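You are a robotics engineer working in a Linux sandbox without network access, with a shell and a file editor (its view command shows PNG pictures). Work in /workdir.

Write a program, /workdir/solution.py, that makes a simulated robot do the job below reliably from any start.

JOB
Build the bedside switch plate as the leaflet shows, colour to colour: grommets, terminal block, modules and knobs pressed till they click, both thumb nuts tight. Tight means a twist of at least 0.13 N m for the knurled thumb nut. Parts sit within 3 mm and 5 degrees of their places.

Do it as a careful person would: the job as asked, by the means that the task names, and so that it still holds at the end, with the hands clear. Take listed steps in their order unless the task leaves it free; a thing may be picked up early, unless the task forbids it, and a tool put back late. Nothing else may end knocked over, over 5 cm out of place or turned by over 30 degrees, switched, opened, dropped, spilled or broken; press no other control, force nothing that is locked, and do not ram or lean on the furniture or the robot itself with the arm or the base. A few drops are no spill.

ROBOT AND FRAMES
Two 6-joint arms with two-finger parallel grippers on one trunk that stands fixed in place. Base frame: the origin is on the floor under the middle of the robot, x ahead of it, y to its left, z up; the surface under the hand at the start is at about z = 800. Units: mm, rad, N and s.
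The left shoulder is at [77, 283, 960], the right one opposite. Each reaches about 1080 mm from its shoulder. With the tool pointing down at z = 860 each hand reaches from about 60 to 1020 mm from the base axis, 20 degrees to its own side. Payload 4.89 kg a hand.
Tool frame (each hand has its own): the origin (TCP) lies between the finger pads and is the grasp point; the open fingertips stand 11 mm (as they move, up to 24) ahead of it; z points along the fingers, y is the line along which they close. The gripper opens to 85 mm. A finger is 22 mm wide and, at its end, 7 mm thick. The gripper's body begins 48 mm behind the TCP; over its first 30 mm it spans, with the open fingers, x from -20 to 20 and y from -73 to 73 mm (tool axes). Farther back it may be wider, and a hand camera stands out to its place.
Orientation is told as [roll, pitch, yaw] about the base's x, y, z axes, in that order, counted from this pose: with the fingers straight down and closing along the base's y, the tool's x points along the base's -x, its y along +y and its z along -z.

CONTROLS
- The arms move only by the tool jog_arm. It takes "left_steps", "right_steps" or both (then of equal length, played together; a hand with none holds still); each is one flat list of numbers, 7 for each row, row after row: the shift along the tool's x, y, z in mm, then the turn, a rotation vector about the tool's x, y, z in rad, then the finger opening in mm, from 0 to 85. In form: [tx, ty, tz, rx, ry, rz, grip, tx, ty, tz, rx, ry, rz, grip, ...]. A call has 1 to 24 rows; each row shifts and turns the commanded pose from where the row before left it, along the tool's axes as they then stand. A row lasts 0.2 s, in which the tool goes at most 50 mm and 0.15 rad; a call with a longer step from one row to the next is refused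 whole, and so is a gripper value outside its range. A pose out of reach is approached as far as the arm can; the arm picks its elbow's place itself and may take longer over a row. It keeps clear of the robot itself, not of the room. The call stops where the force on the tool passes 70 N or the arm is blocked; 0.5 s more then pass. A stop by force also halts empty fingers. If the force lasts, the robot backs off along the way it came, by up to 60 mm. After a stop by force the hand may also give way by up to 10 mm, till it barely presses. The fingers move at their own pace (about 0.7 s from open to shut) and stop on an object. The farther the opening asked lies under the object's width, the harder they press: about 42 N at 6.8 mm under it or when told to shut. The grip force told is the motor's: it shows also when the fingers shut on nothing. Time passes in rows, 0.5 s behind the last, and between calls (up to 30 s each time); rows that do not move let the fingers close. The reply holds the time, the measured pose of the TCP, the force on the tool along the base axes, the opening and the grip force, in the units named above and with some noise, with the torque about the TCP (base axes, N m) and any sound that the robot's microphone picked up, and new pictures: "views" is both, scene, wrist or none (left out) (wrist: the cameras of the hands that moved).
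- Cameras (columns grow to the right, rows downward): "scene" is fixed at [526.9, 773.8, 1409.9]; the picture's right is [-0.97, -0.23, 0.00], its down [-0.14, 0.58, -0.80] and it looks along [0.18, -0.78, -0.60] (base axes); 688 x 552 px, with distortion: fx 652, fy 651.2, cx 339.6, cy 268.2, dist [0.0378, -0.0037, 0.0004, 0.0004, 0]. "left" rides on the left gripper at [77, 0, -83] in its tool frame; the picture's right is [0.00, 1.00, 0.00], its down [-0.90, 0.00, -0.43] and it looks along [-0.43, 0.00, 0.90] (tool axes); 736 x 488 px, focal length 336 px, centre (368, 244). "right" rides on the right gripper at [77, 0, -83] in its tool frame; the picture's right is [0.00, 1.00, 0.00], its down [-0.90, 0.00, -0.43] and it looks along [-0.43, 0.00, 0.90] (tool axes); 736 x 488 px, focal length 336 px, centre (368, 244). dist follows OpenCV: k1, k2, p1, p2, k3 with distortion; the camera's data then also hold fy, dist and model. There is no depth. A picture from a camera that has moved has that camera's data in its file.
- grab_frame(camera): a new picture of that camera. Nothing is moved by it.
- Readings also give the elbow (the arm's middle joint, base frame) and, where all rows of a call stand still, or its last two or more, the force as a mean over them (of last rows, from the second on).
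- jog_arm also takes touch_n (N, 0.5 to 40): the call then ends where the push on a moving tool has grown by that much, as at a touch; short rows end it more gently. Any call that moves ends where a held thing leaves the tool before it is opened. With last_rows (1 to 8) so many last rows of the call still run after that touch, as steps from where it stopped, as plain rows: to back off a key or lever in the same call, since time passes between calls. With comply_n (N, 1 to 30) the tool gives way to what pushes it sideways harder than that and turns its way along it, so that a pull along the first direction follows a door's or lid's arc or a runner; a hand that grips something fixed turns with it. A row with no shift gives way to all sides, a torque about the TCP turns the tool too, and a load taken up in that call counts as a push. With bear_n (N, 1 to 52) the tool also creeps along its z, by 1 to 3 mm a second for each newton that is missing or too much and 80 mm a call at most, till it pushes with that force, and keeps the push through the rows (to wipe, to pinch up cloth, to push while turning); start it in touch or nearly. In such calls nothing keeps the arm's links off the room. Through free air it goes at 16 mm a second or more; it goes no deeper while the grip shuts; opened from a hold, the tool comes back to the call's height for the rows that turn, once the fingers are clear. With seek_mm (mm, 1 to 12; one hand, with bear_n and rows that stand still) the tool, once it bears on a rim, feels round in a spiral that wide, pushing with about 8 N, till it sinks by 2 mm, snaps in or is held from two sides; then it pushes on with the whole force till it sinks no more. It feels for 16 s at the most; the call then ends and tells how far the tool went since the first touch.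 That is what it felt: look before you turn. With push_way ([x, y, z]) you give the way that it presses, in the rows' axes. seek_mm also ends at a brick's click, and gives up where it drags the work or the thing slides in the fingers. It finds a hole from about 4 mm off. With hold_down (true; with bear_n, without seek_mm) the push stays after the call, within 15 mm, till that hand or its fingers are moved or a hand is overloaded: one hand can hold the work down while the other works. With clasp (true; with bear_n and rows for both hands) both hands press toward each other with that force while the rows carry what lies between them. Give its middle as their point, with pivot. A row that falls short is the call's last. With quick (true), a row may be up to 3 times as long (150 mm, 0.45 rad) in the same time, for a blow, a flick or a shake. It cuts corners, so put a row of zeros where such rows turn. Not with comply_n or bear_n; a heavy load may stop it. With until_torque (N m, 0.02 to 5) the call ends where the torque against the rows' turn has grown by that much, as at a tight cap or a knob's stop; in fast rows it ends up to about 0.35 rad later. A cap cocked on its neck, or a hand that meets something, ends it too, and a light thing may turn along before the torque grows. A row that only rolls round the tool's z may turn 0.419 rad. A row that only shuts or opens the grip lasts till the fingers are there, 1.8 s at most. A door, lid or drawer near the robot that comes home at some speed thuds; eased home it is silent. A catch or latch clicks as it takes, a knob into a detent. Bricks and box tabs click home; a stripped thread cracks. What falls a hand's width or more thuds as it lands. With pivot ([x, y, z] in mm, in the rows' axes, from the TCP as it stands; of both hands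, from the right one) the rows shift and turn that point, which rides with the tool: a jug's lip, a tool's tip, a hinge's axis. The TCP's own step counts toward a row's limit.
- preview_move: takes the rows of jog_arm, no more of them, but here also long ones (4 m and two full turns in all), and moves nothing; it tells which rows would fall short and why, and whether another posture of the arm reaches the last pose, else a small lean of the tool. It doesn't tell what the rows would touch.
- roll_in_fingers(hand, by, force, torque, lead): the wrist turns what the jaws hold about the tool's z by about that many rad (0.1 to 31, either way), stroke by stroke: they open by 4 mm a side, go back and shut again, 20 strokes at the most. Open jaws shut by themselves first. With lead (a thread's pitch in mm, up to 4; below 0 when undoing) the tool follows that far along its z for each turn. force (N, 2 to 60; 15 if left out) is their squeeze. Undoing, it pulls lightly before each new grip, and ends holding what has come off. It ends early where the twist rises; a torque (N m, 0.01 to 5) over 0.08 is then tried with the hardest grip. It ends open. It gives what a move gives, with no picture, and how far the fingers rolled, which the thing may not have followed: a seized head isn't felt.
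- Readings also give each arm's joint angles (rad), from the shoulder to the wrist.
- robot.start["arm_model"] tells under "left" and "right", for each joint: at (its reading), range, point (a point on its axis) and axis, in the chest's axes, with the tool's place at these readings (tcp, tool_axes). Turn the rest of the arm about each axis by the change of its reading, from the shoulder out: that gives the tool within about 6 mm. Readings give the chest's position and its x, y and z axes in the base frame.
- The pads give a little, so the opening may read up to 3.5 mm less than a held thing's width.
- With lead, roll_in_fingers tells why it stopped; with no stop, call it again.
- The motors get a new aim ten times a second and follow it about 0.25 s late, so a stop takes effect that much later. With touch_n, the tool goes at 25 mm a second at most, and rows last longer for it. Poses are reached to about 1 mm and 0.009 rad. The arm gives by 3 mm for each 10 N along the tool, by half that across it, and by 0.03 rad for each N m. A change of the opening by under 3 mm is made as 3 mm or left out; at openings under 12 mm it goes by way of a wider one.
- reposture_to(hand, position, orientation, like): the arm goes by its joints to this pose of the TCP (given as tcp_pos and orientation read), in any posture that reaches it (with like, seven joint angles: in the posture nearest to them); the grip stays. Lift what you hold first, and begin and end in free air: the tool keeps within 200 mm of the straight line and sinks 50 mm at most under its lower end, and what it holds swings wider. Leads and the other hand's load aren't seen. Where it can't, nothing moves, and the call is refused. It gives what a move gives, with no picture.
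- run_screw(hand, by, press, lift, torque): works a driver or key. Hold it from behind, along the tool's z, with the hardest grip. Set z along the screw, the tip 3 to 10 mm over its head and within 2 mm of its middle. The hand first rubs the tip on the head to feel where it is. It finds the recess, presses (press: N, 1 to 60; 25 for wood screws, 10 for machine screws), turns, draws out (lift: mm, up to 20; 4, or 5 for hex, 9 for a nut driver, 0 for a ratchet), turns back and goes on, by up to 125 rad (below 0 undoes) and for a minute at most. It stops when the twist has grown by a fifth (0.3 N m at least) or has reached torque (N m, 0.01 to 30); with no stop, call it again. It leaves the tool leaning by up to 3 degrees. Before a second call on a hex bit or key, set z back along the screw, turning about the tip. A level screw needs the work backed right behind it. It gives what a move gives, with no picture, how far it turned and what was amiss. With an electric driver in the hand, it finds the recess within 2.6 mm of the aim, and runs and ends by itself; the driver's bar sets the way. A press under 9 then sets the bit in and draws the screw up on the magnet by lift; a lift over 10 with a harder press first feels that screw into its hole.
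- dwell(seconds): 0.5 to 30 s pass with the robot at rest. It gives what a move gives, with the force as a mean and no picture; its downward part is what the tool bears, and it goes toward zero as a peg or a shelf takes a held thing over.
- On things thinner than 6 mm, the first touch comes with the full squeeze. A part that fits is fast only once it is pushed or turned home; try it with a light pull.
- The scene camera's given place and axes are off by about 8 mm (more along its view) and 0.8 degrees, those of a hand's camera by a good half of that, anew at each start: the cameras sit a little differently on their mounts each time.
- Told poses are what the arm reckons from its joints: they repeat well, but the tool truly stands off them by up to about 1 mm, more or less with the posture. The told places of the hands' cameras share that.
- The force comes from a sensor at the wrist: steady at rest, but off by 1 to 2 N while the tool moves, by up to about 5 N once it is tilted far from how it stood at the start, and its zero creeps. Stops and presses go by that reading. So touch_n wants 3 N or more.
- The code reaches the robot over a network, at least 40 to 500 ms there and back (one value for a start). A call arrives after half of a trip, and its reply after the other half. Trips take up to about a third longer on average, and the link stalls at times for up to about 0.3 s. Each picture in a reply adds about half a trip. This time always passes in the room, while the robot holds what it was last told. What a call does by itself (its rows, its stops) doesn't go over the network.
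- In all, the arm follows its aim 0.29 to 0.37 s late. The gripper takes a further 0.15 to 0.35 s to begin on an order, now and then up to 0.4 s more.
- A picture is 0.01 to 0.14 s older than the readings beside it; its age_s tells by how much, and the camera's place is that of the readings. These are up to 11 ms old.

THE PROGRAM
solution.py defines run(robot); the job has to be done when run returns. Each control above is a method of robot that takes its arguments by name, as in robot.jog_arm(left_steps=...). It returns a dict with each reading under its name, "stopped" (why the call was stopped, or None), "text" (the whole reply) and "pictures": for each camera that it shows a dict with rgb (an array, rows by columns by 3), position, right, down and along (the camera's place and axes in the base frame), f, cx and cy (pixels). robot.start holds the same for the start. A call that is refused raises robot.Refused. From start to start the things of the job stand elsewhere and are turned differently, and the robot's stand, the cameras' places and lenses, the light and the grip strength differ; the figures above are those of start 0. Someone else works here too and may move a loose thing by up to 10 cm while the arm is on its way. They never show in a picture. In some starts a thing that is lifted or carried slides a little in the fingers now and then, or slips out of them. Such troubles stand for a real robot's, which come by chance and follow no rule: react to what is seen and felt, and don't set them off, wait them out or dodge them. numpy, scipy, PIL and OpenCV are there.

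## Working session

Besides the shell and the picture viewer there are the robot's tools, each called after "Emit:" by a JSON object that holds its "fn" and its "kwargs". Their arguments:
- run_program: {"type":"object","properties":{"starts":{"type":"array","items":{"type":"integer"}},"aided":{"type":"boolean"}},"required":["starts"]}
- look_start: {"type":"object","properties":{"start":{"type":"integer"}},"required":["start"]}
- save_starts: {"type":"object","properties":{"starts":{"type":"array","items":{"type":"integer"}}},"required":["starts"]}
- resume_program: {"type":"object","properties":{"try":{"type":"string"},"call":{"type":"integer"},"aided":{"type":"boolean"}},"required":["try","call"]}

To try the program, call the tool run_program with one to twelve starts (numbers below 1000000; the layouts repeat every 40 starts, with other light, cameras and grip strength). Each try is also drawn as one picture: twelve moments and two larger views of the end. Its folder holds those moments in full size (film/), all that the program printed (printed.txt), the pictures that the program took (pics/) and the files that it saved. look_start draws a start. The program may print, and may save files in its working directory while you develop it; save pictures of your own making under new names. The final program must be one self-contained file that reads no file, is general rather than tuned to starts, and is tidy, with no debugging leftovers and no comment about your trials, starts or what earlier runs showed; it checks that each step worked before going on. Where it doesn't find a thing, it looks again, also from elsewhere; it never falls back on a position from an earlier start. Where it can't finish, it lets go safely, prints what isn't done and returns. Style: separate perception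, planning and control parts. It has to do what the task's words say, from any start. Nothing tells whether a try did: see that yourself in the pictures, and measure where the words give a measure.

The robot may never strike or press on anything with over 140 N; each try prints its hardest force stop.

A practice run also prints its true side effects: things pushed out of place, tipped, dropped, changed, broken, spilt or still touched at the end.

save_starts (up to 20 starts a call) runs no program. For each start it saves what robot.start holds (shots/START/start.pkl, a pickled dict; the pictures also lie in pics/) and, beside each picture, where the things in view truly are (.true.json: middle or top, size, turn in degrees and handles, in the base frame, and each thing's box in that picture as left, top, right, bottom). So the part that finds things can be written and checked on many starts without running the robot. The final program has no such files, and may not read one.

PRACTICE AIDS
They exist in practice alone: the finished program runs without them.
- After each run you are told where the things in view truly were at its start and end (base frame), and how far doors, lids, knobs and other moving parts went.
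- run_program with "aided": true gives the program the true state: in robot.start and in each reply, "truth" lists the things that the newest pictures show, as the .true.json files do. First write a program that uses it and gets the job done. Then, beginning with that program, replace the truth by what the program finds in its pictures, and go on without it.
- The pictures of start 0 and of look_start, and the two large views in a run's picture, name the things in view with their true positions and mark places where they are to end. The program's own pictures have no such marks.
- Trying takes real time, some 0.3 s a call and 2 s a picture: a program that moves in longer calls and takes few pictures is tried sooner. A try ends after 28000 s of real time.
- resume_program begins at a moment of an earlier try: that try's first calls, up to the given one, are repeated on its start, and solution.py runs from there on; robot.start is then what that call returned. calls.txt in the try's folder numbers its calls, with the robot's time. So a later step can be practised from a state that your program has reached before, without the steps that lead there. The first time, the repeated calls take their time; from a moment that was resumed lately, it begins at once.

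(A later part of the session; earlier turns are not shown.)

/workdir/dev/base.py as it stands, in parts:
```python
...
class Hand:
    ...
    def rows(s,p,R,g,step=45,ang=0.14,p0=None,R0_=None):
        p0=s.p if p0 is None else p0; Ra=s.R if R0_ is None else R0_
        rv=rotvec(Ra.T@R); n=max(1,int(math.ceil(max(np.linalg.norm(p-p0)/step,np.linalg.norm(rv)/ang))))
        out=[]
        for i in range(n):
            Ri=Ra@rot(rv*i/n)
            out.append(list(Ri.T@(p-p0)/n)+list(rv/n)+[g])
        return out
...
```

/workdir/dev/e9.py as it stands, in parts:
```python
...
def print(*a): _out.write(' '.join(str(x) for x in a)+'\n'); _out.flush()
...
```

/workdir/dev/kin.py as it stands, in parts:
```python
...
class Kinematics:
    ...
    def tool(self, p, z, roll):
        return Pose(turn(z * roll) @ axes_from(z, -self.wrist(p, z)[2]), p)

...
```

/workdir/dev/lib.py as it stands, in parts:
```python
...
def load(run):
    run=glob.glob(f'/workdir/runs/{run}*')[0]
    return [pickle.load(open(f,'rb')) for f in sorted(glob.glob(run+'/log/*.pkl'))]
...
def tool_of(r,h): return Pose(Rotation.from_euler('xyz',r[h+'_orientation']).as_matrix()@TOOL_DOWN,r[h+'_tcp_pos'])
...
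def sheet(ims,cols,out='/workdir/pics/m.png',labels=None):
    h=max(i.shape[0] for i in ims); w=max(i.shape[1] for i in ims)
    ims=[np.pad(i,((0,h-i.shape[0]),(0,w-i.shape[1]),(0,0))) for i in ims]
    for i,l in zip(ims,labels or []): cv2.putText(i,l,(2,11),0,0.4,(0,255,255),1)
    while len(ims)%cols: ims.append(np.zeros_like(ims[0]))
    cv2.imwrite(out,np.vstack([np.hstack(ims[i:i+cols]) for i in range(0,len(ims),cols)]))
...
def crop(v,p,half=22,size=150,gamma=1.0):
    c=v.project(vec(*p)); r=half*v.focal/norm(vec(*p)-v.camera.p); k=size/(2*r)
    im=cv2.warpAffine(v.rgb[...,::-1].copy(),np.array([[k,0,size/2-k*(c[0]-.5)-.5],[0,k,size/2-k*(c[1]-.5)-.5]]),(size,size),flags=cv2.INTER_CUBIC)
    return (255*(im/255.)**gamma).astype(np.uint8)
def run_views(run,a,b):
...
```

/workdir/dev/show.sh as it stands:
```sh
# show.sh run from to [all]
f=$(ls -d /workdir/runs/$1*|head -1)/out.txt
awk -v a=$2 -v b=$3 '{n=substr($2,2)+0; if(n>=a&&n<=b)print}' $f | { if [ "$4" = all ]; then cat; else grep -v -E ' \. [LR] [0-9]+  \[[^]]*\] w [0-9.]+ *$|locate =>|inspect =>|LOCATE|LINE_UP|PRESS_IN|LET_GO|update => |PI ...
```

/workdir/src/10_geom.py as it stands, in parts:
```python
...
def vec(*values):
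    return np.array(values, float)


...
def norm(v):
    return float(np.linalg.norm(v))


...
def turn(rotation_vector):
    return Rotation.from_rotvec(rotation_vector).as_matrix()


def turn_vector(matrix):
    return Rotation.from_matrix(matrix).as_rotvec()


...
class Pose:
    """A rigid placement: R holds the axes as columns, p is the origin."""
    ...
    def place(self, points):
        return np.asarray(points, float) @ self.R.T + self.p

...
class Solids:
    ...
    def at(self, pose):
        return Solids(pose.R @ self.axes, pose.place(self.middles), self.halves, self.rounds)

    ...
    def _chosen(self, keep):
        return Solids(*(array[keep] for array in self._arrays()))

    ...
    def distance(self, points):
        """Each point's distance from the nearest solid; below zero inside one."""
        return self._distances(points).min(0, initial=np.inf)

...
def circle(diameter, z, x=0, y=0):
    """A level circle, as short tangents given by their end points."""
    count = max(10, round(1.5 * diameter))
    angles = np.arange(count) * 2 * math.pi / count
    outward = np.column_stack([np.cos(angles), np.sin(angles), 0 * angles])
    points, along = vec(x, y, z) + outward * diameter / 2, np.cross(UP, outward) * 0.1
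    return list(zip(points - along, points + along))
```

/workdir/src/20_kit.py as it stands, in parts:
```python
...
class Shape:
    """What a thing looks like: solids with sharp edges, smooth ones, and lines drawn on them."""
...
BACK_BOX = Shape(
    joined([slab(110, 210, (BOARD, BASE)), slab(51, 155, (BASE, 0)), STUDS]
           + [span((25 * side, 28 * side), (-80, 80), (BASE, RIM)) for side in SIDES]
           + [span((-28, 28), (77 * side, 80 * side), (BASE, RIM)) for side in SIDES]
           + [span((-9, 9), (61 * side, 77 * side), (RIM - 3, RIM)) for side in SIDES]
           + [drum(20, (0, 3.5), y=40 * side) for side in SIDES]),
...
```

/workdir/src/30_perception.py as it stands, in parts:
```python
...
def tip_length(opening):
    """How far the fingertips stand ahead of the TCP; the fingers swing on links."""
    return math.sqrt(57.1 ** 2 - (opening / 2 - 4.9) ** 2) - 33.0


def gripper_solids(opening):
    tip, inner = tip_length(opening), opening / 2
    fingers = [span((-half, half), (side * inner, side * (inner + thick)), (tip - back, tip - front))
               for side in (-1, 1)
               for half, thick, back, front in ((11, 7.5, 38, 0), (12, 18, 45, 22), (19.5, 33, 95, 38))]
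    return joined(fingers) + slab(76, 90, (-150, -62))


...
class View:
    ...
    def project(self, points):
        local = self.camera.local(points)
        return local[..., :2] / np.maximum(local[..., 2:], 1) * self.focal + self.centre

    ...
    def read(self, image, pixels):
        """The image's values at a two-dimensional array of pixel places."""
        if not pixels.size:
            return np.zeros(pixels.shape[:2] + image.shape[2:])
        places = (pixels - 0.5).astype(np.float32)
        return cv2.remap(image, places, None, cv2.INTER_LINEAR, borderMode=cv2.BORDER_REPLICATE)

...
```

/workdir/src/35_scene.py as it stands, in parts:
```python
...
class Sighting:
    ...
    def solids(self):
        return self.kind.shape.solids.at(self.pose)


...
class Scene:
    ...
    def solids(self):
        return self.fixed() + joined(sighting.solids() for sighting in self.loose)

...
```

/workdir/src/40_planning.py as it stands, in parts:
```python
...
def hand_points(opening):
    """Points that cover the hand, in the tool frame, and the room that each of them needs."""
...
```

```bash
cd /workdir; cat > dev/t23.py <<'E'
exec(open('/workdir/dev/lib.py').read())
for run in sys.argv[1:]:
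    d=glob.glob(f'/workdir/runs/{run}*')[0]; last={}; rows=[]
    for f in sorted(glob.glob(d+'/log/0*.pkl')):
        n,k,r=pickle.load(open(f,'rb'))
        if n=='jog_arm':
            h='left' if 'left_steps' in k else 'right'; S=np.array(k[h+'_steps']).reshape(-1,7)
            T=last[h]
            for s in S: T=T@Pose(turn(s[3:6]),s[:3])
            now=tool_of(r,h)
            rows.append((int(f[-8:-4]),h,len(S),T.p-last[h].p,now.p-T.p,bool(r['stopped']),[x for x in k if 'steps' not in x],turn_vector(now.R@T.R.T)))
        for h in ('left','right'):
            if h+'_tcp_pos' in r: last[h]=tool_of(r,h)
    ok=[x for x in rows if not x[5] and 'bear_n' not in x[6]]
    for lo,hi,t in ((0,1e-3,0),(1e-3,.5,0),(.5,1,0),(1,2,0),(2,5,0),(5,50,0),(5,50,1),(50,999,0)):
        E=np.array([x[4] for x in ok if lo<=norm(x[3])<hi and bool(x[6])==t])
        if len(E): print(run,lo,hi,t,len(E),'mean',E.mean(0),'sd',E.std(0))
    P=[(a[4],b[4]) for a,b in zip(rows,rows[1:]) if a[1]==b[1] and not(a[5] or b[5]) and 'bear_n' not in a[6]+b[6] and 0<norm(a[3])<60 and 0<norm(b[3])<60]
    P=np.array(P); print('autocorr',[round(np.corrcoef(P[:,0,i],P[:,1,i])[0,1],2) for i in range(3)])
    sm=[x for x in ok if 0<norm(x[3])<2.5]; C=np.array([x[3] for x in sm]); E=np.array([x[4] for x in sm])
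    print('gain',[round(1+np.polyfit(C[:,i],E[:,i],1)[0],2) for i in range(3)])
for x in rows[300:345]: print(x[0],x[1][0],x[2],x[3].round(2),x[4].round(2),x[5],x[6],(x[7]*1000).round())
E
python3 dev/t23.py 018_start0 018_start2
```

```text
018_start0 0 0.001 0 54 mean [0.01 0.03 0.07] sd [0.3  0.15 0.19]
018_start0 0.001 0.5 0 9 mean [-0.11  0.   -0.  ] sd [0.27 0.41 0.3 ]
018_start0 0.5 1 0 75 mean [-0.03 -0.    0.01] sd [0.46 0.45 0.45]
018_start0 1 2 0 45 mean [ 0.1  -0.12  0.64] sd [0.43 0.5  1.39]
018_start0 2 5 0 18 mean [-0.08 -0.26  2.1 ] sd [0.49 1.05 1.53]
018_start0 5 50 0 179 mean [-0.02  0.01 -0.2 ] sd [0.45 0.45 1.45]
018_start0 5 50 1 65 mean [0.02 0.03 0.1 ] sd [0.38 0.36 0.66]
018_start0 50 999 0 63 mean [-0.13 -0.1  -0.86] sd [0.69 0.75 3.72]
autocorr [np.float64(-0.36), np.float64(-0.4), np.float64(0.22)]
gain [np.float64(1.31), np.float64(1.29), np.float64(0.5)]
018_start2 0 0.001 0 73 mean [0.03 0.01 0.04] sd [0.19 0.1  0.32]
018_start2 0.001 0.5 0 10 mean [-0.04  0.08 -0.07] sd [0.31 0.3  0.29]
018_start2 0.5 1 0 88 mean [ 0.03  0.04 -0.01] sd [0.43 0.44 0.38]
018_start2 1 2 0 55 mean [-0.04  0.03 -0.07] sd [0.43 0.38 0.47]
018_start2 2 5 0 24 mean [-0.24  0.04 -0.73] sd [0.56 0.64 1.2 ]
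018_start2 5 50 0 194 mean [-0.01 -0.02 -0.24] sd [0.42 0.41 2.58]
018_start2 5 50 1 100 mean [ 0.07 -0.07 -0.27] sd [0.39 0.37 1.13]
018_start2 50 999 0 105 mean [-0.05  0.01 -0.62] sd [0.6  0.52 3.46]
autocorr [np.float64(-0.32), np.float64(-0.31), np.float64(0.42)]
gain [np.float64(1.26), np.float64(1.26), np.float64(0.9)]
396 r 3 [ 0.02  0.01 12.  ] [ 0.18  0.09 -0.5 ] False ['touch_n'] [ 0.  1. -0.]
397 r 20 [ -8.11 -37.84  37.  ] [ 0.01 -0.46  0.8 ] False [] [ 3. -3.  1.]
398 r 8 [  0.1    0.11 -36.  ] [-0.2   0.19 -0.4 ] False ['touch_n'] [-2. -1.  1.]
399 r 9 [  0.09   0.16 -17.4 ] [-0.09 -0.36  9.1 ] True ['touch_n'] [ 2. -5.  2.]
400 r 1 [0. 0. 0.] [0. 0. 0.] False [] [-0. -0. -1.]
401 r 2 [ 0.    0.   36.04] [-0.1   0.2   0.06] False [] [-1. -1.  1.]
402 r 9 [-14.75  12.67  29.71] [ 0.15  0.03 -0.01] False [] [ 1.  7. -2.]
404 r 15 [ 8.01  2.13 -0.05] [-0.21  0.17 -0.05] False [] [-2. -2.  2.]
406 r 16 [129.28 -98.56 -22.93] [ 0.22 -0.54 -0.07] False [] [0. 3. 1.]
408 r 24 [ 0.08 -6.39 11.8 ] [-0.08 -0.21  0.1 ] False [] [ 1. -7. -3.]
409 r 14 [ -0.    -3.75 -11.79] [ 0.3  -0.15  0.09] False [] [-2.  6. -4.]
411 r 2 [-10.65  16.94  40.67] [-1.15 -0.34 -0.57] False [] [1. 2. 0.]
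413 r 24 [13.32  0.07  4.91] [-0.02  0.63  0.29] False [] [-2. -7.  1.]
414 r 3 [1.66 0.01 0.63] [ 0.24 -0.21  0.17] False [] [ 2.  4. -2.]
416 r 23 [-10.74 -18.51  -3.19] [0.64 0.51 0.09] False [] [-0. -3.  3.]
418 r 4 [-119.67   99.8   -16.62] [ 0.37 -0.3   0.22] False [] [ 1. -3. -1.]
420 r 15 [8.02 2.11 0.01] [-0.52 -0.31  0.09] False [] [ 4. -0. -0.]
422 r 11 [ 147.5  -101.1   -24.02] [-0.   -0.1  -0.68] False [] [-3.  6.  1.]
424 r 5 [-6.15 22.75 -5.46] [0.35 0.55 0.46] False [] [0. 2. 2.]
426 r 7 [-40.31 -17.04 135.01] [-1.09 -0.46 -0.41] False [] [ 2. -8. -3.]
428 r 24 [ 26.4   72.65 -13.02] [-0.1   0.55 -0.78] False [] [-1.  5.  4.]
429 r 6 [ 6.52 18.18 -3.3 ] [-0.02 -0.48  0.5 ] False [] [-3.  1. -2.]
431 r 24 [-14.04 -52.94   7.03] [ 0.34 -0.16 -0.03] False [] [-1. -2. -1.]
432 r 24 [-14.13 -52.92   7.06] [ 0.33  0.52 -0.36] False [] [1. 3. 2.]
433 r 5 [ -2.92 -11.03   1.47] [-0.28 -0.67  0.43] False [] [ 4. -2.  0.]
435 r 5 [-109.7   122.96 -112.07] [ 0.1   0.24 -0.73] False [] [-7. -3. -2.]
437 r 15 [ 8.01  2.11 -0.01] [ 0.39 -0.31  0.01] False [] [4. 2. 1.]
439 r 16 [115.56 -94.23 -16.52] [-0.66 -0.27  0.22] False [] [ 3.  4. -2.]
441 r 24 [ 0.2  -5.68 10.37] [ 0.4   0.48 -0.47] False [] [-4. -4. -3.]
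442 r 14 [  0.15  -3.36 -10.29] [-0.15  0.86  0.39] False [] [7. 1. 3.]
444 r 8 [-200.8   225.43  116.31] [-0.4  -0.33 -1.11] False [] [-7. -2. -4.]
446 r 4 [150.    -0.66   0.73] [-0.1   0.86 -0.43] False [] [2. 5. 0.]
448 r 4 [  -0.67 -160.      0.32] [ 0.97 -0.1   0.28] False [] [ 4. -3.  9.]
450 r 4 [-150.     -0.76   -0.44] [ 0.1   0.76 -0.96] False [] [-2. -0.  0.]
452 r 7 [  -9.98 -153.64   -0.25] [-1.12  0.04  0.75] False [] [ 1. -1. -6.]
454 r 4 [150.    -0.2    0.58] [-0.1   0.4  -0.58] False [] [1. 3. 1.]
456 r 5 [ -60.96  184.7  -102.  ] [ 0.46 -1.   -0.3 ] False [] [-8. -4.  0.]
458 r 15 [ 5.86  5.86 -0.01] [-0.26  0.24  0.51] False [] [9. 0. 1.]
460 r 8 [-13.73   0.81 -12.5 ] [-0.07 -0.11 -0.8 ] False [] [-5.  1. -2.]
462 r 7 [  0.29  -0.16 -34.6 ] [0.21 0.26 0.6 ] False ['touch_n'] [1. 1. 6.]
463 r 1 [-0.28 -0.48 -0.84] [ 0.08  0.38 -0.46] False [] [-2. -3. -4.]
464 r 1 [0. 0. 0.] [0.  0.  0.1] False [] [0. 0. 0.]
465 r 3 [-0.03  0.03 12.  ] [ 0.03 -0.13 -0.2 ] False ['touch_n'] [ 0. -0.  0.]
466 r 12 [  0.02 137.94  82.01] [-0.12 -0.14  0.49] False [] [5. 3. 6.]
468 r 1 [-0.38  3.14  3.77] [-0.42 -0.14  0.33] False [] [-2.  2. -6.]
```

```bash
cd /workdir; cat > dev/ins.py <<'E'
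import sys,glob,re,numpy as np
A=lambda s:np.array([float(x) for x in s.replace(',',' ').split()])
for run in sys.argv[1:]:
  for d in sorted(glob.glob(f'/workdir/runs/{run}*')):
    L=open(d+'/out.txt').read().split('\n')
    for i,l in enumerate(L):
        m=re.search(r'#(\d+)\s+PRESS_IN Carry\((\w+) ([a-z ]+) lean (\d+).*?lean (\d+).*\) P\[([^]]*)\]',l)
        if not m: continue
        goal=A(m[6]); j=i
        while 'track =>' not in L[j]: j-=1
        part=A(re.search(r'P\[([^]]*)\]',L[j])[1]); 
        while not re.search(r' \. [LR] ',L[j]): j-=1
        t0=A(re.search(r'\[([-\d., ]+)\] w',L[j])[1]); o='%s #%s %-9s l%s'%(d[14:].replace('_start','s'),m[1],m[3][:9],m[5])
        for q in L[i+1:]:
            if 'press_in =>' in q or 'TROUBLE' in q: o+=' => '+q.split()[-1]; break
            mm=re.search(r' \. [LR] \d+ (\{.*?\})? ?\[([-\d., ]+)\] w',q)
            if mm:
                e=A(mm[2])-t0+part-goal; k=mm[1] or ''
                o+=' | %s %.1f %.1f h%.1f%s'%('seek' if 'seek' in k else 'bear' if 'bear' in k else 'feel' if 'touch' in k else 'move',*e,' SNAP' if 'snap' in q else '')
        print(o)
E
python3 dev/ins.py 018
```

```text
018s0 #81 grommet   l0 | feel 0.3 -0.0 h0.9 | bear 0.2 0.5 h-0.3 SNAP => True
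018s0 #147 grommet   l0 | feel 0.8 -0.2 h1.1 | bear 0.4 0.2 h-0.5 SNAP => True
018s0 #179 terminal  l1 | feel 1.0 -0.1 h1.8 | bear 0.3 -0.2 h0.2 SNAP => True
018s0 #205 grid fram l0 | feel -0.0 0.0 h1.1 | bear 0.2 -0.1 h1.1 => True
018s0 #259 rocker sw l1 | feel -0.2 0.0 h10.9 | seek -1.4 3.9 h-4.2 SNAP => True
018s0 #325 red dimme l1 | feel -0.0 1.9 h10.4 | seek 0.6 -0.9 h-4.8 SNAP => True
018s0 #368 blue dimm l2 | feel 0.3 0.1 h1.3 | bear 0.6 -0.3 h-0.2 SNAP => True
018s0 #455 charger   l0 | feel 0.0 1.3 h10.8 | seek 0.5 3.3 h-4.2 SNAP => True
018s0 #483 faceplate l0 | feel 0.7 -0.6 h0.2 | bear 0.9 -0.6 h0.1 => True
018s2 #87 grommet   l0 | feel 0.2 -0.5 h1.0 | bear 0.0 -0.2 h-1.7 SNAP => True
018s2 #112 grommet   l0 | feel 1.1 0.2 h0.3 | bear 1.0 0.1 h-0.1 | seek 1.8 -1.9 h0.1 | bear 2.1 -1.8 h-0.3 => False
018s2 #123 grommet   l4 | feel -0.4 0.8 h6.4 | seek -0.1 -1.2 h6.1 | bear 0.2 -1.2 h5.7 => False
018s2 #167 terminal  l1 | feel -0.3 0.2 h7.0 | seek 0.9 -1.3 h-1.9 SNAP => True
018s2 #194 grid fram l0 | feel 0.0 -0.1 h0.4 | bear 0.0 -0.1 h0.4 => True
018s2 #273 rocker sw l1 | feel 0.5 -0.1 h0.9 | bear 0.1 0.5 h-2.8 SNAP => True
018s2 #333 red dimme l1 | feel 1.0 -0.8 h1.8 | bear 1.3 0.0 h-1.7 SNAP => True
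018s2 #370 blue dimm l1 | feel 0.5 -0.1 h0.8 | bear 0.5 0.4 h-2.7 SNAP => True
018s2 #476 charger   l0 | feel 0.4 0.1 h10.9 | seek 1.4 -2.8 h-5.8 SNAP => True
018s2 #503 faceplate l0 | feel -0.1 -0.1 h0.1 | bear 0.1 -0.3 h0.1 => True
018s2 #614 thumb nut l0 | feel -0.1 -0.1 h5.0 | bear -0.1 -0.1 h4.9 => True
018s2 #750 thumb nut l1 | feel 0.4 -0.2 h11.4 | seek 1.0 -0.9 h9.3 => False
018s2 #755 thumb nut l6 | feel -0.5 -2.7 h13.3 | seek -0.3 -2.5 h12.4 => False
018s2 #764 thumb nut l6 | feel 0.2 -1.0 h12.8 | seek -0.1 -1.4 h12.6 => False
018s2 #794 thumb nut l5 | feel 0.3 -1.8 h13.1 | seek 0.0 -2.4 h12.1 => False
018s2 #800 thumb nut l5 | feel 0.4 -0.9 h12.1 | seek 0.4 -1.3 h11.9 => False
018s2 #806 thumb nut l5 | feel -0.1 -0.7 h12.0 | seek -0.6 -1.2 h11.8 => False
018s2 #873 thumb nut l0 | feel 0.0 0.0 h4.7 | bear 0.0 0.0 h4.6 => True
018s2 #912 red knob  l0 | feel -0.3 -0.2 h10.3 | seek 0.9 1.5 h-2.5 SNAP => True
018s2 #938 blue knob l0 | feel 0.3 0.2 h7.1 | seek 1.7 3.5 h-6.8 SNAP => True
018s3 #118 grommet   l1 | feel 0.3 -0.6 h0.8 | bear 0.4 -0.8 h-3.3 SNAP => True
018s3 #142 grommet   l0 | feel 0.0 0.2 h1.1 | bear 0.0 -0.1 h-0.6 | seek -4.1 -0.1 h-0.3 | bear -4.1 -0.1 h-0.6 => False
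018s3 #175 terminal  l0 | feel 0.9 -0.4 h1.9 | bear 1.0 -0.2 h-1.3 | seek -1.8 -1.0 h-1.3 SNAP => True
018s3 #199 grid fram l1 | feel 0.1 -0.2 h33.1 | seek 0.6 -3.1 h0.3 => True
018s3 #253 rocker sw l0 | feel 1.3 -0.3 h-2.7 | bear 1.1 -0.3 h-4.2 SNAP => True
018s3 #316 red dimme l2 | feel -0.3 -0.9 h13.5 | seek -1.5 -1.2 h0.9 | bear -1.3 -1.9 h-1.8 SNAP => True
018s3 #354 blue dimm l1 | feel -0.4 -0.4 h13.3 | seek -5.8 -5.4 h1.1 | bear -5.1 -5.4 h-3.0 SNAP => True
018s3 #563 charger   l0 | feel 1.2 1.1 h14.2 | seek -3.1 -4.4 h-0.7 SNAP => True
018s3 #586 faceplate l0 | feel 0.2 -0.7 h12.1 | seek -3.0 -4.1 h-0.2 => True
```

```bash
cd /workdir; bash dev/show.sh 018_start2 112 142 | grep -v -E 'mount-box'| cut -c1-175;  bash dev/show.sh 018_start3 142 159 | grep -v -E 'mount-box'| cut -c1-175
```

```text
 214.2 #112 . R 1 [700.5, 0.5, 864.8] w 18.4 F [-7.4 1.3 15.3] 
 214.2 #112 line_up => P[699.7 -0.1 834.4] r[-0. 0. 67.7] 
 215.5 #113 . R 6 {'touch_n': 4.5} [701.6, -0.2, 864.9] w 18.4 | stopped in row 3 (right hand): TOUCH; the commanded pose now lies on the row's line, as far along as t
 217.7 #114 . R 7 {'bear_n': 32} [701.5, -0.3, 864.5] w 18.4 F [-8.6 -2.4 33.2] 
 234.7 #115 . R 7 {'bear_n': 32, 'seek_mm': 4} [702.3, -2.3, 864.7] w 18.4 F [ 4.2 -0.1 7.3] 
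 236.8 #116 . R 7 {'bear_n': 45} [702.6, -2.2, 864.3] w 18.4 F [-3.8 -5.7 44.5] 
 236.8 #116 press_in => False 
 238.0 #117 . R 2 {'touch_n': 12} [702.5, -1.3, 864.6] w 18.4 F [ 6.7 -3.9 26.3] 
 238.0 #118 track => (P[701.9 0.9 838.9] r[ 2.9 -2.7 67.3], 0.35) (0.0s)
 239.3 #119 . R 1 [700.7, 0.1, 865.3] w 18.4 F [ 9.1 -0.2 20.7] 
 240.3 #120 . R 1 [699.2, -0.4, 865.3] w 18.4 F [ 5.9 4.3 15.1] 
 241.3 #121 . R 1 [699.4, -0.7, 865.5] w 18.4 F [ 1.9 4.8 10.1] 
 242.3 #122 . R 1 [700.1, -2.3, 865.7] w 18.4 F [0.4 2. 4.1] 
 243.3 #123 line_up => P[700.1 -0.5 833.7] r[-0.1 -0. 68.3] 
 244.7 #124 . R 6 {'touch_n': 4.5} [700.3, -1.9, 865.8] w 18.4 | stopped in row 4 (right hand): TOUCH; the commanded pose now lies on the row's line, as far along as t
 262.1 #125 . R 7 {'bear_n': 32, 'seek_mm': 4} [700.6, -3.9, 865.5] w 18.4 F [ 1.5 -1.9 8.2] 
 264.3 #126 . R 7 {'bear_n': 45} [700.9, -3.9, 865.1] w 18.4 F [-7. -7.4 44.6] 
 264.3 #126 press_in => False 
 265.4 #127 . R 1 {'touch_n': 12} [701.0, -3.4, 865.5] w 18.4 F [-3.8 -2.2 8.3] | stopped in row 1 (right hand): TOUCH; the commanded pose now lies on the row's line, as far a
 269.1 #129 insert => False 
 269.1 #129 SECURE grommet [ 0. -40. 0.]
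 269.1 #129 SEE_SEATED grommet [ 0. -40. 0.]
 274.9 #133 see_seated => P[ -0.2 -38.5 -1.1] r[-0.6 -2.1 0. ] 
 274.9 #133 PRESS_FROM_ABOVE grommet P[ -0.2 -38.5 -1.1] r[-0.6 -2.1 0. ]
 281.1 #135 . R 10 {'touch_n': 4.5} [699.6, 1.0, 875.5] w 0.0 | stopped in row 8 (right hand): TOUCH; the commanded pose now lies on the row's line, as far along as t
 283.4 #136 . R 7 {'bear_n': 45} [700.6, 2.6, 864.3] w 0.0 F [-8.1 0.1 39.8] 
 284.4 #137 . R 1 [700.7, 2.6, 864.3] w 0.0 F [-7.9 0. 39.7] 
 286.0 #138 press_from_above => False 
 286.0 #138 SEE_SEATED grommet [ 0. -40. 0.]
 291.7 #142 see_seated => P[ -0.3 -39.6 -4.8] r[-0.6 0.3 -0. ] 
 291.7 #142 secure => True 
 291.7 #142 fit_part => True 
 291.7 #142 FIT_PART terminal block [0. 0. 0.]
 291.7 #142 plan => Carry(left terminal block lean 0 w 30/46 -> [699. 40. 833.] lean 0 final grip [ 0. 0. 29.2]) (0.0s)
 269.4 #142 line_up => P[748.5 -49.9 832.6] r[ 0. 0. -90.1] 
 271.1 #143 . L 6 {'touch_n': 4.5} [748.9, -49.6, 863.5] w 18.8 | stopped in row 6 (left hand): TOUCH; the commanded pose now lies on the row's line, as far along as th
 273.2 #144 . L 7 {'bear_n': 32} [748.9, -49.9, 861.8] w 18.8 F [-5.8 3.9 33.1] 
 290.2 #145 . L 7 {'bear_n': 32, 'seek_mm': 4} [744.8, -49.9, 862.1] w 18.4 F [8.7 1.5 6.2] 
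 292.3 #146 . L 7 {'bear_n': 45} [744.8, -49.9, 861.8] w 18.4 F [ 1.2 6.9 44.4] 
 292.3 #146 press_in => False 
 293.4 #147 . L 3 {'touch_n': 12} [745.9, -50.3, 862.2] w 18.4 F [-1.5 0.8 3.1] | stopped in row 3 (left hand): TOUCH; the commanded pose now lies on the row's line, as far al
 294.7 #148 . L 1 [746.2, -50.3, 861.9] w 26.4 F [2.6 0.2 0.9] 
 296.3 #149 insert => False 
 296.3 #149 SECURE grommet [ 0. -40. 0.]
 296.3 #149 SEE_SEATED grommet [ 0. -40. 0.]
 308.1 #154 see_seated => P[ -2.7 -40.1 2.4] r[-0.1 -0.1 -0. ] 
 308.1 #154 PRESS_FROM_ABOVE grommet P[ -2.7 -40.1 2.4] r[-0.1 -0.1 -0. ]
 315.3 #156 . R 10 {'touch_n': 4.5} [747.4, -50.8, 874.3] w 0.0 | stopped in row 9 (right hand): TOUCH; the commanded pose now lies on the row's line, as far along as t
 317.4 #157 . R 7 {'bear_n': 45} [747.5, -50.6, 872.8] w 0.0 F [-10.6 -4.8 45.9] HEARD snap 
 318.4 #158 . R 1 [747.7, -50.5, 872.8] w 0.0 F [-9.4 -4.3 44.9] 
 319.7 #159 press_from_above => True 
 319.7 #159 secure => True 
 319.7 #159 fit_part => True 
 319.7 #159 FIT_PART terminal block [0. 0. 0.]
 319.7 #159 plan => Carry(right terminal block lean 0 w 30/46 -> [750. -11. 833.] lean 0 final grip [ 0. 0. 29.2]) (0.0s)
 319.7 #159 INSPECT terminal block [660. 255. 819.] sc 1.37 e 0.81 f 0.74 tilt 0 ( 0) d [-0.4 0.9 0.5] 
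```

```bash
cd /workdir; bash dev/show.sh 018_start2 96 112 all | grep -v -E 'LOCATE|locate|inspect|INSPECT|update|LINE_UP' | cut -c1-175; python3 - <<'E'
exec(open('/workdir/dev/lib.py').read())
sc,V=run_views('018_start2',104,142)
ims=[];lab=[]
for v in V:
    ims.append(crop(v,(700,0,845),45,330,0.6)); lab.append(str(v.i))
    print(v.i,[(t['centre'],t['tilt']) for t in v.truth or [] if 'grommet' in t['name']])
sheet(ims,4,labels=lab)
E
```

```text
 190.6 #96 . R 1 [614.4, 140.2, 879.0] w 35.5 
 190.6 #97 track => (P[613.8 141. 812.8] r[ -0. -0. -15.5], 0.77) (0.0s)
 193.1 #98 . R 7 {'touch_n': 6} [614.5, 140.2, 844.6] w 35.5 
 194.1 #99 . R 1 [615.0, 141.1, 842.8] w 35.5 
 195.1 #100 . R 1 [615.2, 140.9, 842.9] w 35.5 
 197.6 #101 . R 1 [615.2, 140.9, 842.8] w 18.9 
 199.0 #102 . R 3 {'touch_n': 12} [615.1, 140.8, 855.4] w 18.9 
 199.0 #102 INSERT Carry(right grommet lean 0 w 19/35 -> [700. -0. 833.] lean 0 final grip [ 0.3 0.1 30.1])
 203.6 #103 . R 19 [700.3, -1.0, 935.3] w 18.9 
 203.6 #104 track => (P[699.3 -1.2 905. ] r[-0.1 0.3 68.1], 0.55) (0.0s)
 204.9 #105 . R 1 [700.0, -1.0, 936.3] w 18.9 
 204.9 #105 line_up => P[699.3 -0.1 834.3] r[-0.1 -0. 68.2] 
 204.9 #105 grip P[-0.1 -0.2 30.2] r[ 35.1 -176.3 -0. ] mount-box P[699.2 39.8 833.3] r[-0.1 -0. 0.6]
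 208.3 #106 . R 13 {'touch_n': 6} [700.1, -1.1, 882.7] w 18.9 | stopped in row 13 (right hand): TOUCH; the commanded pose now lies on the row's line, as far along as 
 208.3 #107 track => (P[699.3 -0.8 852.5] r[-0.1 0.3 68. ], 0.36) (0.0s)
 209.5 #108 . R 1 [699.9, -1.3, 882.5] w 18.9 F [-3.4 -1.7 17.5] 
 210.5 #109 . R 1 [700.6, -0.7, 881.9] w 18.9 F [-8. -5.8 32.6] 
 211.5 #110 . R 1 [701.0, -0.8, 881.7] w 18.9 F [-10.5 -7.6 49.2] 
 212.6 #111 . R 1 [699.0, 0.2, 864.5] w 18.4 F [-11.5 -3.1 31.1] 
 214.2 #112 . R 1 [700.5, 0.5, 864.8] w 18.4 F [-7.4 1.3 15.3] 
 214.2 #112 line_up => P[699.7 -0.1 834.4] r[-0. 0. 67.7] 
 214.2 #112 grip P[-0.1 -0.2 30.3] r[ 35.1 -176.3 -0. ] mount-box P[699.2 39.8 833.3] r[-0.1 -0. 0.6]
 214.2 #112 PRESS_IN Carry(right grommet lean 0 w 19/35 -> [700. -0. 833.] lean 0 final grip [-0.3 0.1 30.3]) P[699.7 -0.1 834.4] r[-0. 0. 67.7]
104 [([700.0, -1.0, 913.0], 1), ([699.0, 90.0, 847.0], 2)]
107 [([700.0, -1.0, 860.0], 1), ([699.0, 90.0, 847.0], 2)]
118 [([702.0, -2.0, 849.0], 2), ([701.0, 87.0, 847.0], 2)]
131 [([700.0, -15.0, 844.0], 59), ([700.0, 83.0, 847.0], 2)]
133 [([700.0, -15.0, 844.0], 59), ([700.0, 83.0, 847.0], 2)]
140 [([701.0, -19.0, 844.0], 51), ([701.0, 81.0, 847.0], 2)]
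142 [([701.0, -19.0, 844.0], 51), ([701.0, 81.0, 847.0], 2)]
```

View /workdir/pics/m.png

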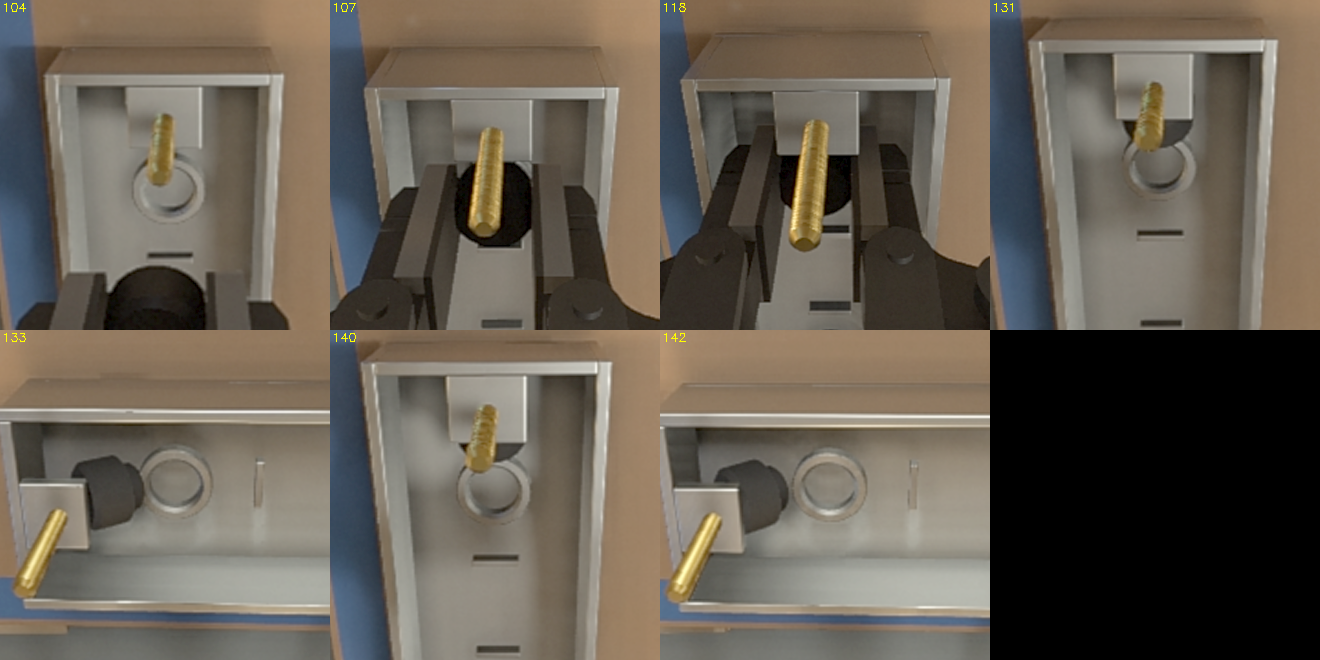

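```bash
cd /workdir; cat > dev/tr.py <<'E'
import sys,glob,pickle
d=glob.glob(f'/workdir/runs/{sys.argv[1]}*')[0]; a,b=int(sys.argv[2]),int(sys.argv[3])
for w in sys.argv[4:]:
    seen=[]; o=''
    for f in sorted(glob.glob(d+'/log/0*.pkl'))[a:b+1]:
        n,k,r=pickle.load(open(f,'rb'))
        if n not in('grab_frame','start'): continue
        for t in r.get('truth') or []:
            if w in t['name']:
                key=(*map(int,t['centre']),t.get('tilt'))
                if key not in seen[-2:]: seen.append(key); o+=' #%d %s y%.0f'%(int(f[-8:-4]),key,t.get('yaw',0))
    print(w,o)
E
python3 dev/tr.py 018_start2 0 200 'back box' grommet 'kit board' 'terminal';  python3 dev/tr.py 018_start0 0 200 'back box' grommet terminal; python3 dev/tr.py 018_start3 0 600 'back box' grommet terminal 'kit board'; bash dev/show.sh 018_start2 57 91 | cut -c1-150
```

```text
back box  #0 (700, 40, 851, 0) y-90 #93 (700, 50, 856, 2) y-90 #118 (701, 46, 855, 2) y-90 #131 (700, 42, 855, 2) y-90 #140 (701, 41, 855, 2) y-90 #173 (699, 40, 851, 0) y-90 #200 (700, 40, 851, 0) y-90
grommet  #0 (610, 195, 820, 0) y-90 #0 (610, 245, 820, 0) y-90 #63 (614, 141, 820, 0) y-91 #81 (699, 79, 914, 1) y-33 #86 (700, 79, 851, 1) y-32 #93 (614, 141, 820, 0) y-91 #93 (699, 90, 847, 2) y-32 #104 (700, -1, 913, 1) y-8 #107 (700, -1, 860, 1) y-8 #107 (699, 90, 847, 2) y-32 #118 (702, -2, 849, 2) y-14 #118 (701, 87, 847, 2) y-32 #131 (700, -15, 844, 59) y-8 #131 (700, 83, 847, 2) y-33 #140 (701, -19, 844, 51) y-9 #140 (701, 81, 847, 2) y-33 #173 (699, -20, 842, 49) y-10 #173 (699, 80, 841, 0) y-33 #200 (700, -20, 842, 49) y-10 #200 (700, 80, 841, 0) y-33
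kit board  #0 (710, 40, 810, 0) y-90
terminal  #0 (628, 307, 819, 0) y-113 #159 (700, 40, 912, 1) y-90 #165 (701, 41, 850, 0) y-90 #173 (699, 40, 841, 0) y-90 #200 (700, 40, 841, 0) y-90
back box  #4 (750, 90, 851, 0) y-90 #153 (751, 90, 851, 0) y-90
grommet  #0 (660, 245, 820, 0) y-90 #0 (670, 329, 820, 0) y-89 #73 (750, 129, 913, 0) y-30 #80 (750, 129, 851, 1) y-30 #80 (670, 329, 820, 0) y-89 #88 (750, 130, 841, 0) y-30 #105 (667, 301, 821, 90) y179 #124 (666, 269, 820, 0) y-105 #126 (750, 130, 841, 0) y-30 #138 (750, 49, 912, 0) y-17 #145 (751, 49, 850, 1) y-17 #153 (751, 130, 841, 0) y-30 #153 (751, 50, 841, 0) y-16
terminal  #0 (659, 377, 819, 0) y-91 #167 (749, 89, 912, 1) y-89 #174 (751, 89, 850, 0) y-89 #185 (751, 90, 841, 0) y-89
back box  #0 (750, -10, 851, 0) y-90 #124 (749, -9, 851, 0) y-90 #152 (747, -11, 851, 0) y-90 #183 (749, -12, 851, 0) y-90 #205 (748, -12, 851, 0) y-90 #361 (745, -14, 851, 0) y-91 #582 (746, -16, 851, 0) y-91 #592 (747, -15, 851, 0) y-91
grommet  #0 (656, 197, 820, 0) y-103 #0 (668, 80, 820, 0) y-29 #80 (666, 144, 822, 90) y180 #82 (656, 197, 820, 0) y-103 #96 (666, 140, 820, 0) y-149 #110 (749, 28, 913, 1) y129 #114 (656, 197, 820, 0) y-103 #114 (750, 32, 853, 1) y130 #124 (749, 31, 841, 0) y131 #126 (656, 197, 820, 0) y-103 #134 (748, -51, 913, 1) y-177 #134 (749, 31, 841, 0) y131 #141 (749, -48, 851, 1) y-177 #152 (747, -51, 842, 0) y-164 #152 (747, 29, 841, 0) y131 #161 (747, -51, 841, 0) y-164 #161 (748, 29, 841, 0) y131 #183 (748, -52, 841, 0) y-164 #183 (749, 28, 841, 0) y131 #324 (748, 28, 841, 0) y131 #326 (748, -52, 841, 0) y-164 #361 (745, -54, 841, 0) y-164 #361 (746, 26, 841, 0) y130 #570 (746, -56, 841, 0) y-164 #570 (747, 24, 841, 0) y130 #592 (746, -55, 841, 0) y-164 #592 (747, 25, 841, 0) y130
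terminal  #0 (660, 255, 819, 0) y-90 #152 (660, 254, 819, 0) y-90 #171 (749, -10, 912, 0) y-90 #174 (747, -11, 849, 1) y-89 #183 (749, -12, 841, 0) y-90 #205 (748, -12, 841, 0) y-90 #361 (745, -14, 841, 0) y-90 #570 (746, -16, 841, 0) y-90 #592 (747, -15, 841, 0) y-90
kit board  #0 (760, -10, 810, 0) y-90 #152 (758, -11, 810, 0) y-90 #361 (756, -14, 810, 0) y-91 #582 (756, -15, 810, 0) y-91
 117.2 #57 sweep => [6 views] 
 117.2 #57 faceplate [774. 266. 823.] sc 1.26 e 0.80 f 0.77 tilt 0 ( 0) d [-0.6 0.9 -0.9] 
 117.2 #57 grid frame [679. 266. 816.] sc 1.32 e 0.79 f 0.78 tilt 0 ( 0) d [-0.8 1. 0.2] 
 117.2 #57 red dimmer [837. -91. 823.] sc 0.93 e 0.48 f 0.84 tilt 90 ( 90) d [ 0. 0.5 -0.9] 
 117.2 #57 blue dimmer [584. -85. 824.] sc 0.86 e 0.41 f 0.83 tilt 90 ( 90) d [-0.2 -0.5 0.2] 
 117.2 #57 rocker switch [ 702. -330. 820.] sc 0.84 e 0.47 f 0.82 tilt 87 ( 90) d [ 0.3 -0.2 -0. ] 
 117.2 #57 charger [ 732. -115. 824.] sc 0.77 e 0.40 f 0.89 tilt 90 ( 90) d [-0.1 -0.5 -0. ] 
 117.2 #57 terminal block [627. 308. 820.] sc 1.29 e 0.75 f 0.71 tilt 0 ( 0) d [-0.8 0.9 0.9] 
 117.2 #57 red knob [ 678. -228. 820.] sc 1.09 e 0.51 f 0.82 tilt 0 ( 0) d [-0.1 -0.2 0.2] 
 117.2 #57 blue knob [ 636. -173. 821.] sc 1.14 e 0.54 f 0.87 tilt 0 ( 0) d [-1.3 0.5 0.6] 
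 117.2 #57 grommet [609. 246. 821.] sc 1.27 e 0.78 f 0.86 tilt 0 ( 0) d [-0.7 1. 0.7] 
 117.2 #57 grommet [609. 196. 820.] sc 1.25 e 0.74 f 0.86 tilt 0 ( 0) d [-0.7 1. 0.5] 
 117.2 #57 thumb nut [ 795. -299. 819.] sc 0.69 e 0.26 f 0.74 tilt 86 ( 0) d [ 0.8 2.8 -0.1] BAD
 117.2 #57 missing ['thumb nut']
 117.2 #57 FIT_PART grommet [ 0. 40. 0.]
 117.2 #57 plan => Carry(right grommet lean 0 w 19/35 -> [699. 80. 833.] lean 0 final grip [ 0. 0. 30.5]) (0.1s)
 117.2 #57 INSPECT grommet [609. 196. 820.] sc 1.25 e 0.74 f 0.86 tilt 0 ( 0) d [-0.7 1. 0.5] 
 134.0 #61 grommet [609. 245. 821.] sc 1.30 e 0.80 f 0.87 tilt 0 ( 0) d [-0.8 -0.3 0.8] 
 134.0 #61 grommet [610. 195. 821.] sc 1.29 e 0.77 f 0.90 tilt 0 ( 0) d [-0.3 -0.3 1. ] 
 134.0 #61 missing ['thumb nut']
 134.0 #61 plan => Carry(right grommet lean 0 w 19/35 -> [699. 80. 833.] lean 0 final grip [-0. -0. 30.5]) (0.1s)
 138.2 #63 track => (P[610.2 193.8 813. ] r[-0. -0. 24.5], 0.07) (0.0s)
 138.2 #63 TROUBLE in pick_up : the part is no longer where it was
 138.2 #63 RECOVER
 140.6 #65 plan => Carry(right grommet lean 0 w 19/35 -> [699. 80. 833.] lean 0 final grip [-0. -0. 30.5]) (0.1s)
 140.6 #65 INSPECT grommet [610. 195. 821.] sc 1.29 e 0.77 f 0.90 tilt 0 ( 0) d [ -0.3 -50.3 1. ] BAD
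 146.9 #69 grommet [609. 245. 820.] sc 1.29 e 0.76 f 0.90 tilt 0 ( 0) d [-0.9 -0.1 0.3] 
 146.9 #69 grommet [616. 141. 821.] sc 0.79 e 0.42 f 0.91 tilt 46 ( 0) d [1.8 0.3 1.2] BAD
 146.9 #69 missing ['thumb nut']
 152.8 #73 grommet [610. 245. 821.] sc 1.30 e 0.77 f 0.88 tilt 0 ( 0) d [-0.5 -0.4 0.6] 
 152.8 #73 missing ['thumb nut']
 152.8 #73 plan => Carry(right grommet lean 0 w 19/35 -> [699. 80. 833.] lean 0 final grip [ 0. 0. 30.5]) (0.1s)
 155.7 #75 track => (P[609.6 244.6 812.6] r[ -0. -0. -35.4], 0.79) (0.0s)
 158.1 #76 . R 7 {'touch_n': 6} [611.0, 244.2, 845.1] w 34.7 
 162.1 #79 . R 3 {'touch_n': 12} [611.2, 244.2, 854.8] w 18.9 
 165.9 #81 track => (P[698. 80.2 906.1] r[-0.5 0.1 22.6], 0.57) (0.0s)
 169.2 #84 line_up => P[699.3 80. 833.5] r[ 0. 0. 23.] 
 169.2 #84 grip P[-0.2 -0.2 30.5] r[ 99.8 -149.4 -0.3] mount-box P[699.2 39.8 833.3] r[-0.1 -0. 0.6]
 172.6 #85 . R 13 {'touch_n': 6} [700.4, 79.2, 873.6] w 18.9 
 172.6 #86 track => (P[699.6 79.4 843. ] r[-0.3 0.1 22.9], 0.58) (0.0s)
 173.8 #87 line_up => P[699.6 79.7 833.3] r[ 0. 0. 23.] 
 173.8 #87 grip P[-0.2 -0.3 30.6] r[ 99.8 -149.4 -0.4] mount-box P[699.2 39.8 833.3] r[-0.1 -0. 0.6]
 175.7 #88 . R 6 {'touch_n': 4.5} [700.6, 79.0, 864.9] w 18.9 | stopped in row 6 (right hand): TOUCH; the commanded pose now lies on the row's line, a
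 177.9 #89 . R 7 {'bear_n': 32} [700.4, 79.3, 862.2] w 18.9 F [-7.1 -1.8 32.1] HEARD snap 
 177.9 #89 press_in => True 
 181.7 #91 insert => True 
 181.7 #91 fit_part => True 
 181.7 #91 FIT_PART grommet [ 0. -40. 0.]
 181.7 #91 plan => Carry(right grommet lean 38 w 19/35 -> [700. -0. 833.] lean 8 final grip [ 2.3 -0.2 31.9]) (0.0s)
 181.7 #91 INSPECT grommet [616. 141. 821.] sc 0.79 e 0.42 f 0.91 tilt 46 ( 0) d [1.8 0.3 1.2] BAD
```

```bash
cd /workdir; python3 - <<'E'
exec(open('/workdir/dev/lib.py').read())
def show(run,rng,h,box):
    d=glob.glob(f'/workdir/runs/{run}*')[0]
    S=BACK_BOX.solids.at(Pose(None,box))
    for i in rng:
        n,k,r=pickle.load(open(d+'/log/%04d.pkl'%i,'rb'))
        if n!='jog_arm': continue
        t=tool_of(r,h); w=r[h+'_gripper_width']; P,room=hand_points(round(w)); dd=S.distance(t.place(P))
        j=dd.argmin()
        print(run,i,t.p-box,'closing %.0f'%math.degrees(math.atan2(t.R[1,1],t.R[0,1])),'w',w,'F',r[h+'_wrist_force'],r[h+'_torque'],'gf',r[h+'_grasp_force'],'clear %.1f'%dd.min(),P[j].round()-(0,0,round(tip_length(w))),r.get('heard'))
show('018_start2',range(87,92),'right',vec(699.5,39.8,833.3))
show('018_start0',range(81,86),'right',vec(748.6,91,831.7))
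show('018_start0',range(147,152),'left',vec(750.2,91,832.3))
show('018_start3',range(118,123),'left',vec(749.2,-10,832.6))
show('018_start3',range(142,150),'left',vec(748.5,-10,832.6))
sc,V=run_views('018_start2',86,86)
v=V[0]; im=v.rgb[...,::-1].copy(); im=(255*(im/255.)**.5).astype(np.uint8); im=cv2.resize(im,None,fx=2,fy=2,interpolation=cv2.INTER_CUBIC)
sh=Shape(gripper_solids(18.9)._chosen(np.arange(6)),spacing=1.0)
for p in v.project(v.tool.place(sh.points)): cv2.circle(im,tuple((p*2).round().astype(int).tolist()),1,(0,255,0),-1)
cv2.imwrite('pics/m.png',im[200:,250:1250])
E
```

```text
018_start2 87 [ 0.7 39.2 39.6] closing -180 w 18.9 F [-0.1, 0.0, -0.2] [-0.02, -0.02, 0.0] gf 22.3 clear 7.3 [ 11. -17.  -8.] None
018_start2 88 [ 1.1 39.2 31.6] closing -180 w 18.9 F [-0.2, 0.2, 1.3] [-0.02, -0.04, 0.0] gf 22.6 clear 4.2 [ 4. 10.  0.] None
018_start2 89 [ 0.9 39.5 28.9] closing -180 w 18.9 F [-7.1, -1.8, 32.1] [-0.11, 0.17, 0.03] gf 22.1 clear 1.4 [ 4. 10.  0.] snap
018_start2 90 [ 1.1 39.5 29.1] closing -180 w 26.9 F [-0.3, 0.1, 1.1] [-0.05, -0.02, 0.0] gf 0.0 clear 2.5 [ 12.  26. -22.] None
018_start2 91 [ 0.8 39.3 78.1] closing -180 w 27.5 F [-0.3, 0.2, -0.1] [-0.04, -0.04, -0.02] gf 0.0 clear 19.5 [-11.  14.   0.] None
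018_start0 81 [ 0.6 38.6 40.3] closing 180 w 18.7 F [0.2, 0.5, 0.7] [-0.08, 0.03, 0.02] gf 41.9 clear 7.3 [-11. -17.   0.] None
018_start0 82 [ 0.8 38.7 32.2] closing 180 w 18.7 F [0.7, 0.1, 1.7] [-0.03, 0.12, 0.01] gf 41.9 clear 4.7 [ 4. 10.  0.] None
018_start0 83 [ 0.7 39.2 31. ] closing 180 w 18.7 F [-4.4, -4.5, 30.8] [-0.05, 0.31, 0.03] gf 41.9 clear 3.5 [ 4. 10.  0.] snap
018_start0 84 [ 1.4 39.3 31.1] closing 180 w 26.8 F [1.3, -0.2, 1.0] [0.01, 0.17, -0.01] gf 0.1 clear 2.5 [-11. -21.   0.] None
018_start0 85 [ 0.9 39.2 76.7] closing 180 w 27.5 F [-0.1, 0.2, 0.3] [-0.03, -0.02, 0.0] gf 0.0 clear 19.8 [-11.  14.  -3.] None
018_start0 147 [  0.1 -39.8  39.9] closing -180 w 18.5 F [0.1, 0.1, -0.9] [0.01, -0.01, -0.02] gf 41.8 clear 8.4 [ 11. -16.  -8.] None
018_start0 148 [  0.4 -40.1  31.7] closing -179 w 18.5 F [-0.4, 0.1, 1.6] [0.0, -0.01, 0.01] gf 41.6 clear 4.2 [ 0. -9.  0.] None
018_start0 149 [  0.  -39.7  30.1] closing -179 w 18.5 F [-7.4, 4.3, 32.6] [-0.03, 0.3, -0.01] gf 41.9 clear 2.6 [-4.  9.  0.] snap
018_start0 150 [  0.4 -39.5  30.3] closing -179 w 26.8 F [-0.1, -0.1, -0.2] [0.06, -0.05, -0.01] gf 0.0 clear 3.4 [ 11. -21.   0.] None
018_start0 151 [  0.7 -39.7  77.6] closing -179 w 27.3 F [0.5, -0.1, -0.2] [0.02, 0.07, -0.02] gf 0.1 clear 19.0 [11. 14. -3.] None
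018_start3 118 [ 0.6 42.  41.2] closing -0 w 18.8 F [0.2, 0.2, -0.6] [-0.03, 0.04, 0.0] gf 28.7 clear 7.3 [11. 17.  0.] None
018_start3 119 [ 0.6 41.8 33.3] closing -0 w 18.8 F [0.1, -0.4, -0.5] [0.03, 0.02, -0.01] gf 29.2 clear 5.8 [  4. -10.   0.] None
018_start3 120 [ 0.7 41.6 29.2] closing -0 w 18.8 F [-4.5, 0.8, 30.9] [-0.09, 0.37, -0.02] gf 28.7 clear 1.6 [  4. -10.   0.] snap
018_start3 121 [ 1.  41.6 29.5] closing -0 w 26.4 F [0.5, 0.5, 0.1] [-0.07, 0.07, 0.0] gf 0.0 clear 2.8 [ 12.  25. -21.] None
018_start3 122 [ 0.4 41.6 77.3] closing -0 w 27.2 F [0.3, 0.4, -0.8] [-0.05, 0.06, -0.01] gf 0.1 clear 18.0 [ 11. -14.  -3.] None
018_start3 142 [  0.2 -39.5  39.6] closing -0 w 18.8 F [0.4, -0.1, -0.2] [0.02, 0.06, 0.0] gf 20.1 clear 7.7 [11. 17.  0.] None
018_start3 143 [  0.4 -39.6  30.9] closing -0 w 18.8 F [0.5, 0.4, 1.2] [-0.03, 0.07, 0.01] gf 20.5 clear 3.4 [  4. -10.   0.] None
018_start3 144 [  0.4 -39.9  29.2] closing -0 w 18.8 F [-5.8, 3.9, 33.1] [0.05, 0.36, -0.01] gf 20.3 clear 1.7 [  4. -10.   0.] None
018_start3 145 [ -3.7 -39.9  29.5] closing 1 w 18.4 F [8.7, 1.5, 6.2] [-0.08, -0.07, 0.01] gf 29.1 clear 1.5 [ 12. -21. -22.] None
018_start3 146 [ -3.7 -39.9  29.2] closing 1 w 18.4 F [1.2, 6.9, 44.4] [-0.02, 0.29, -0.03] gf 28.1 clear 1.1 [ 12. -21. -22.] None
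018_start3 147 [ -2.6 -40.3  29.6] closing 1 w 18.4 F [-1.5, 0.8, 3.1] [-0.02, 0.09, 0.0] gf 28.4 clear 2.0 [ 0. -9.  0.] None
018_start3 148 [ -2.3 -40.3  29.3] closing 1 w 26.4 F [2.6, 0.2, 0.9] [-0.11, 0.12, 0.03] gf 0.0 clear 1.8 [ 12. -25. -21.] None
018_start3 149 [ -2.6 -39.3  94. ] closing 1 w 27.2 F [0.0, 0.2, -0.6] [-0.04, 0.01, 0.0] gf 0.1 clear 23.0 [-11.  14.   0.] None
```

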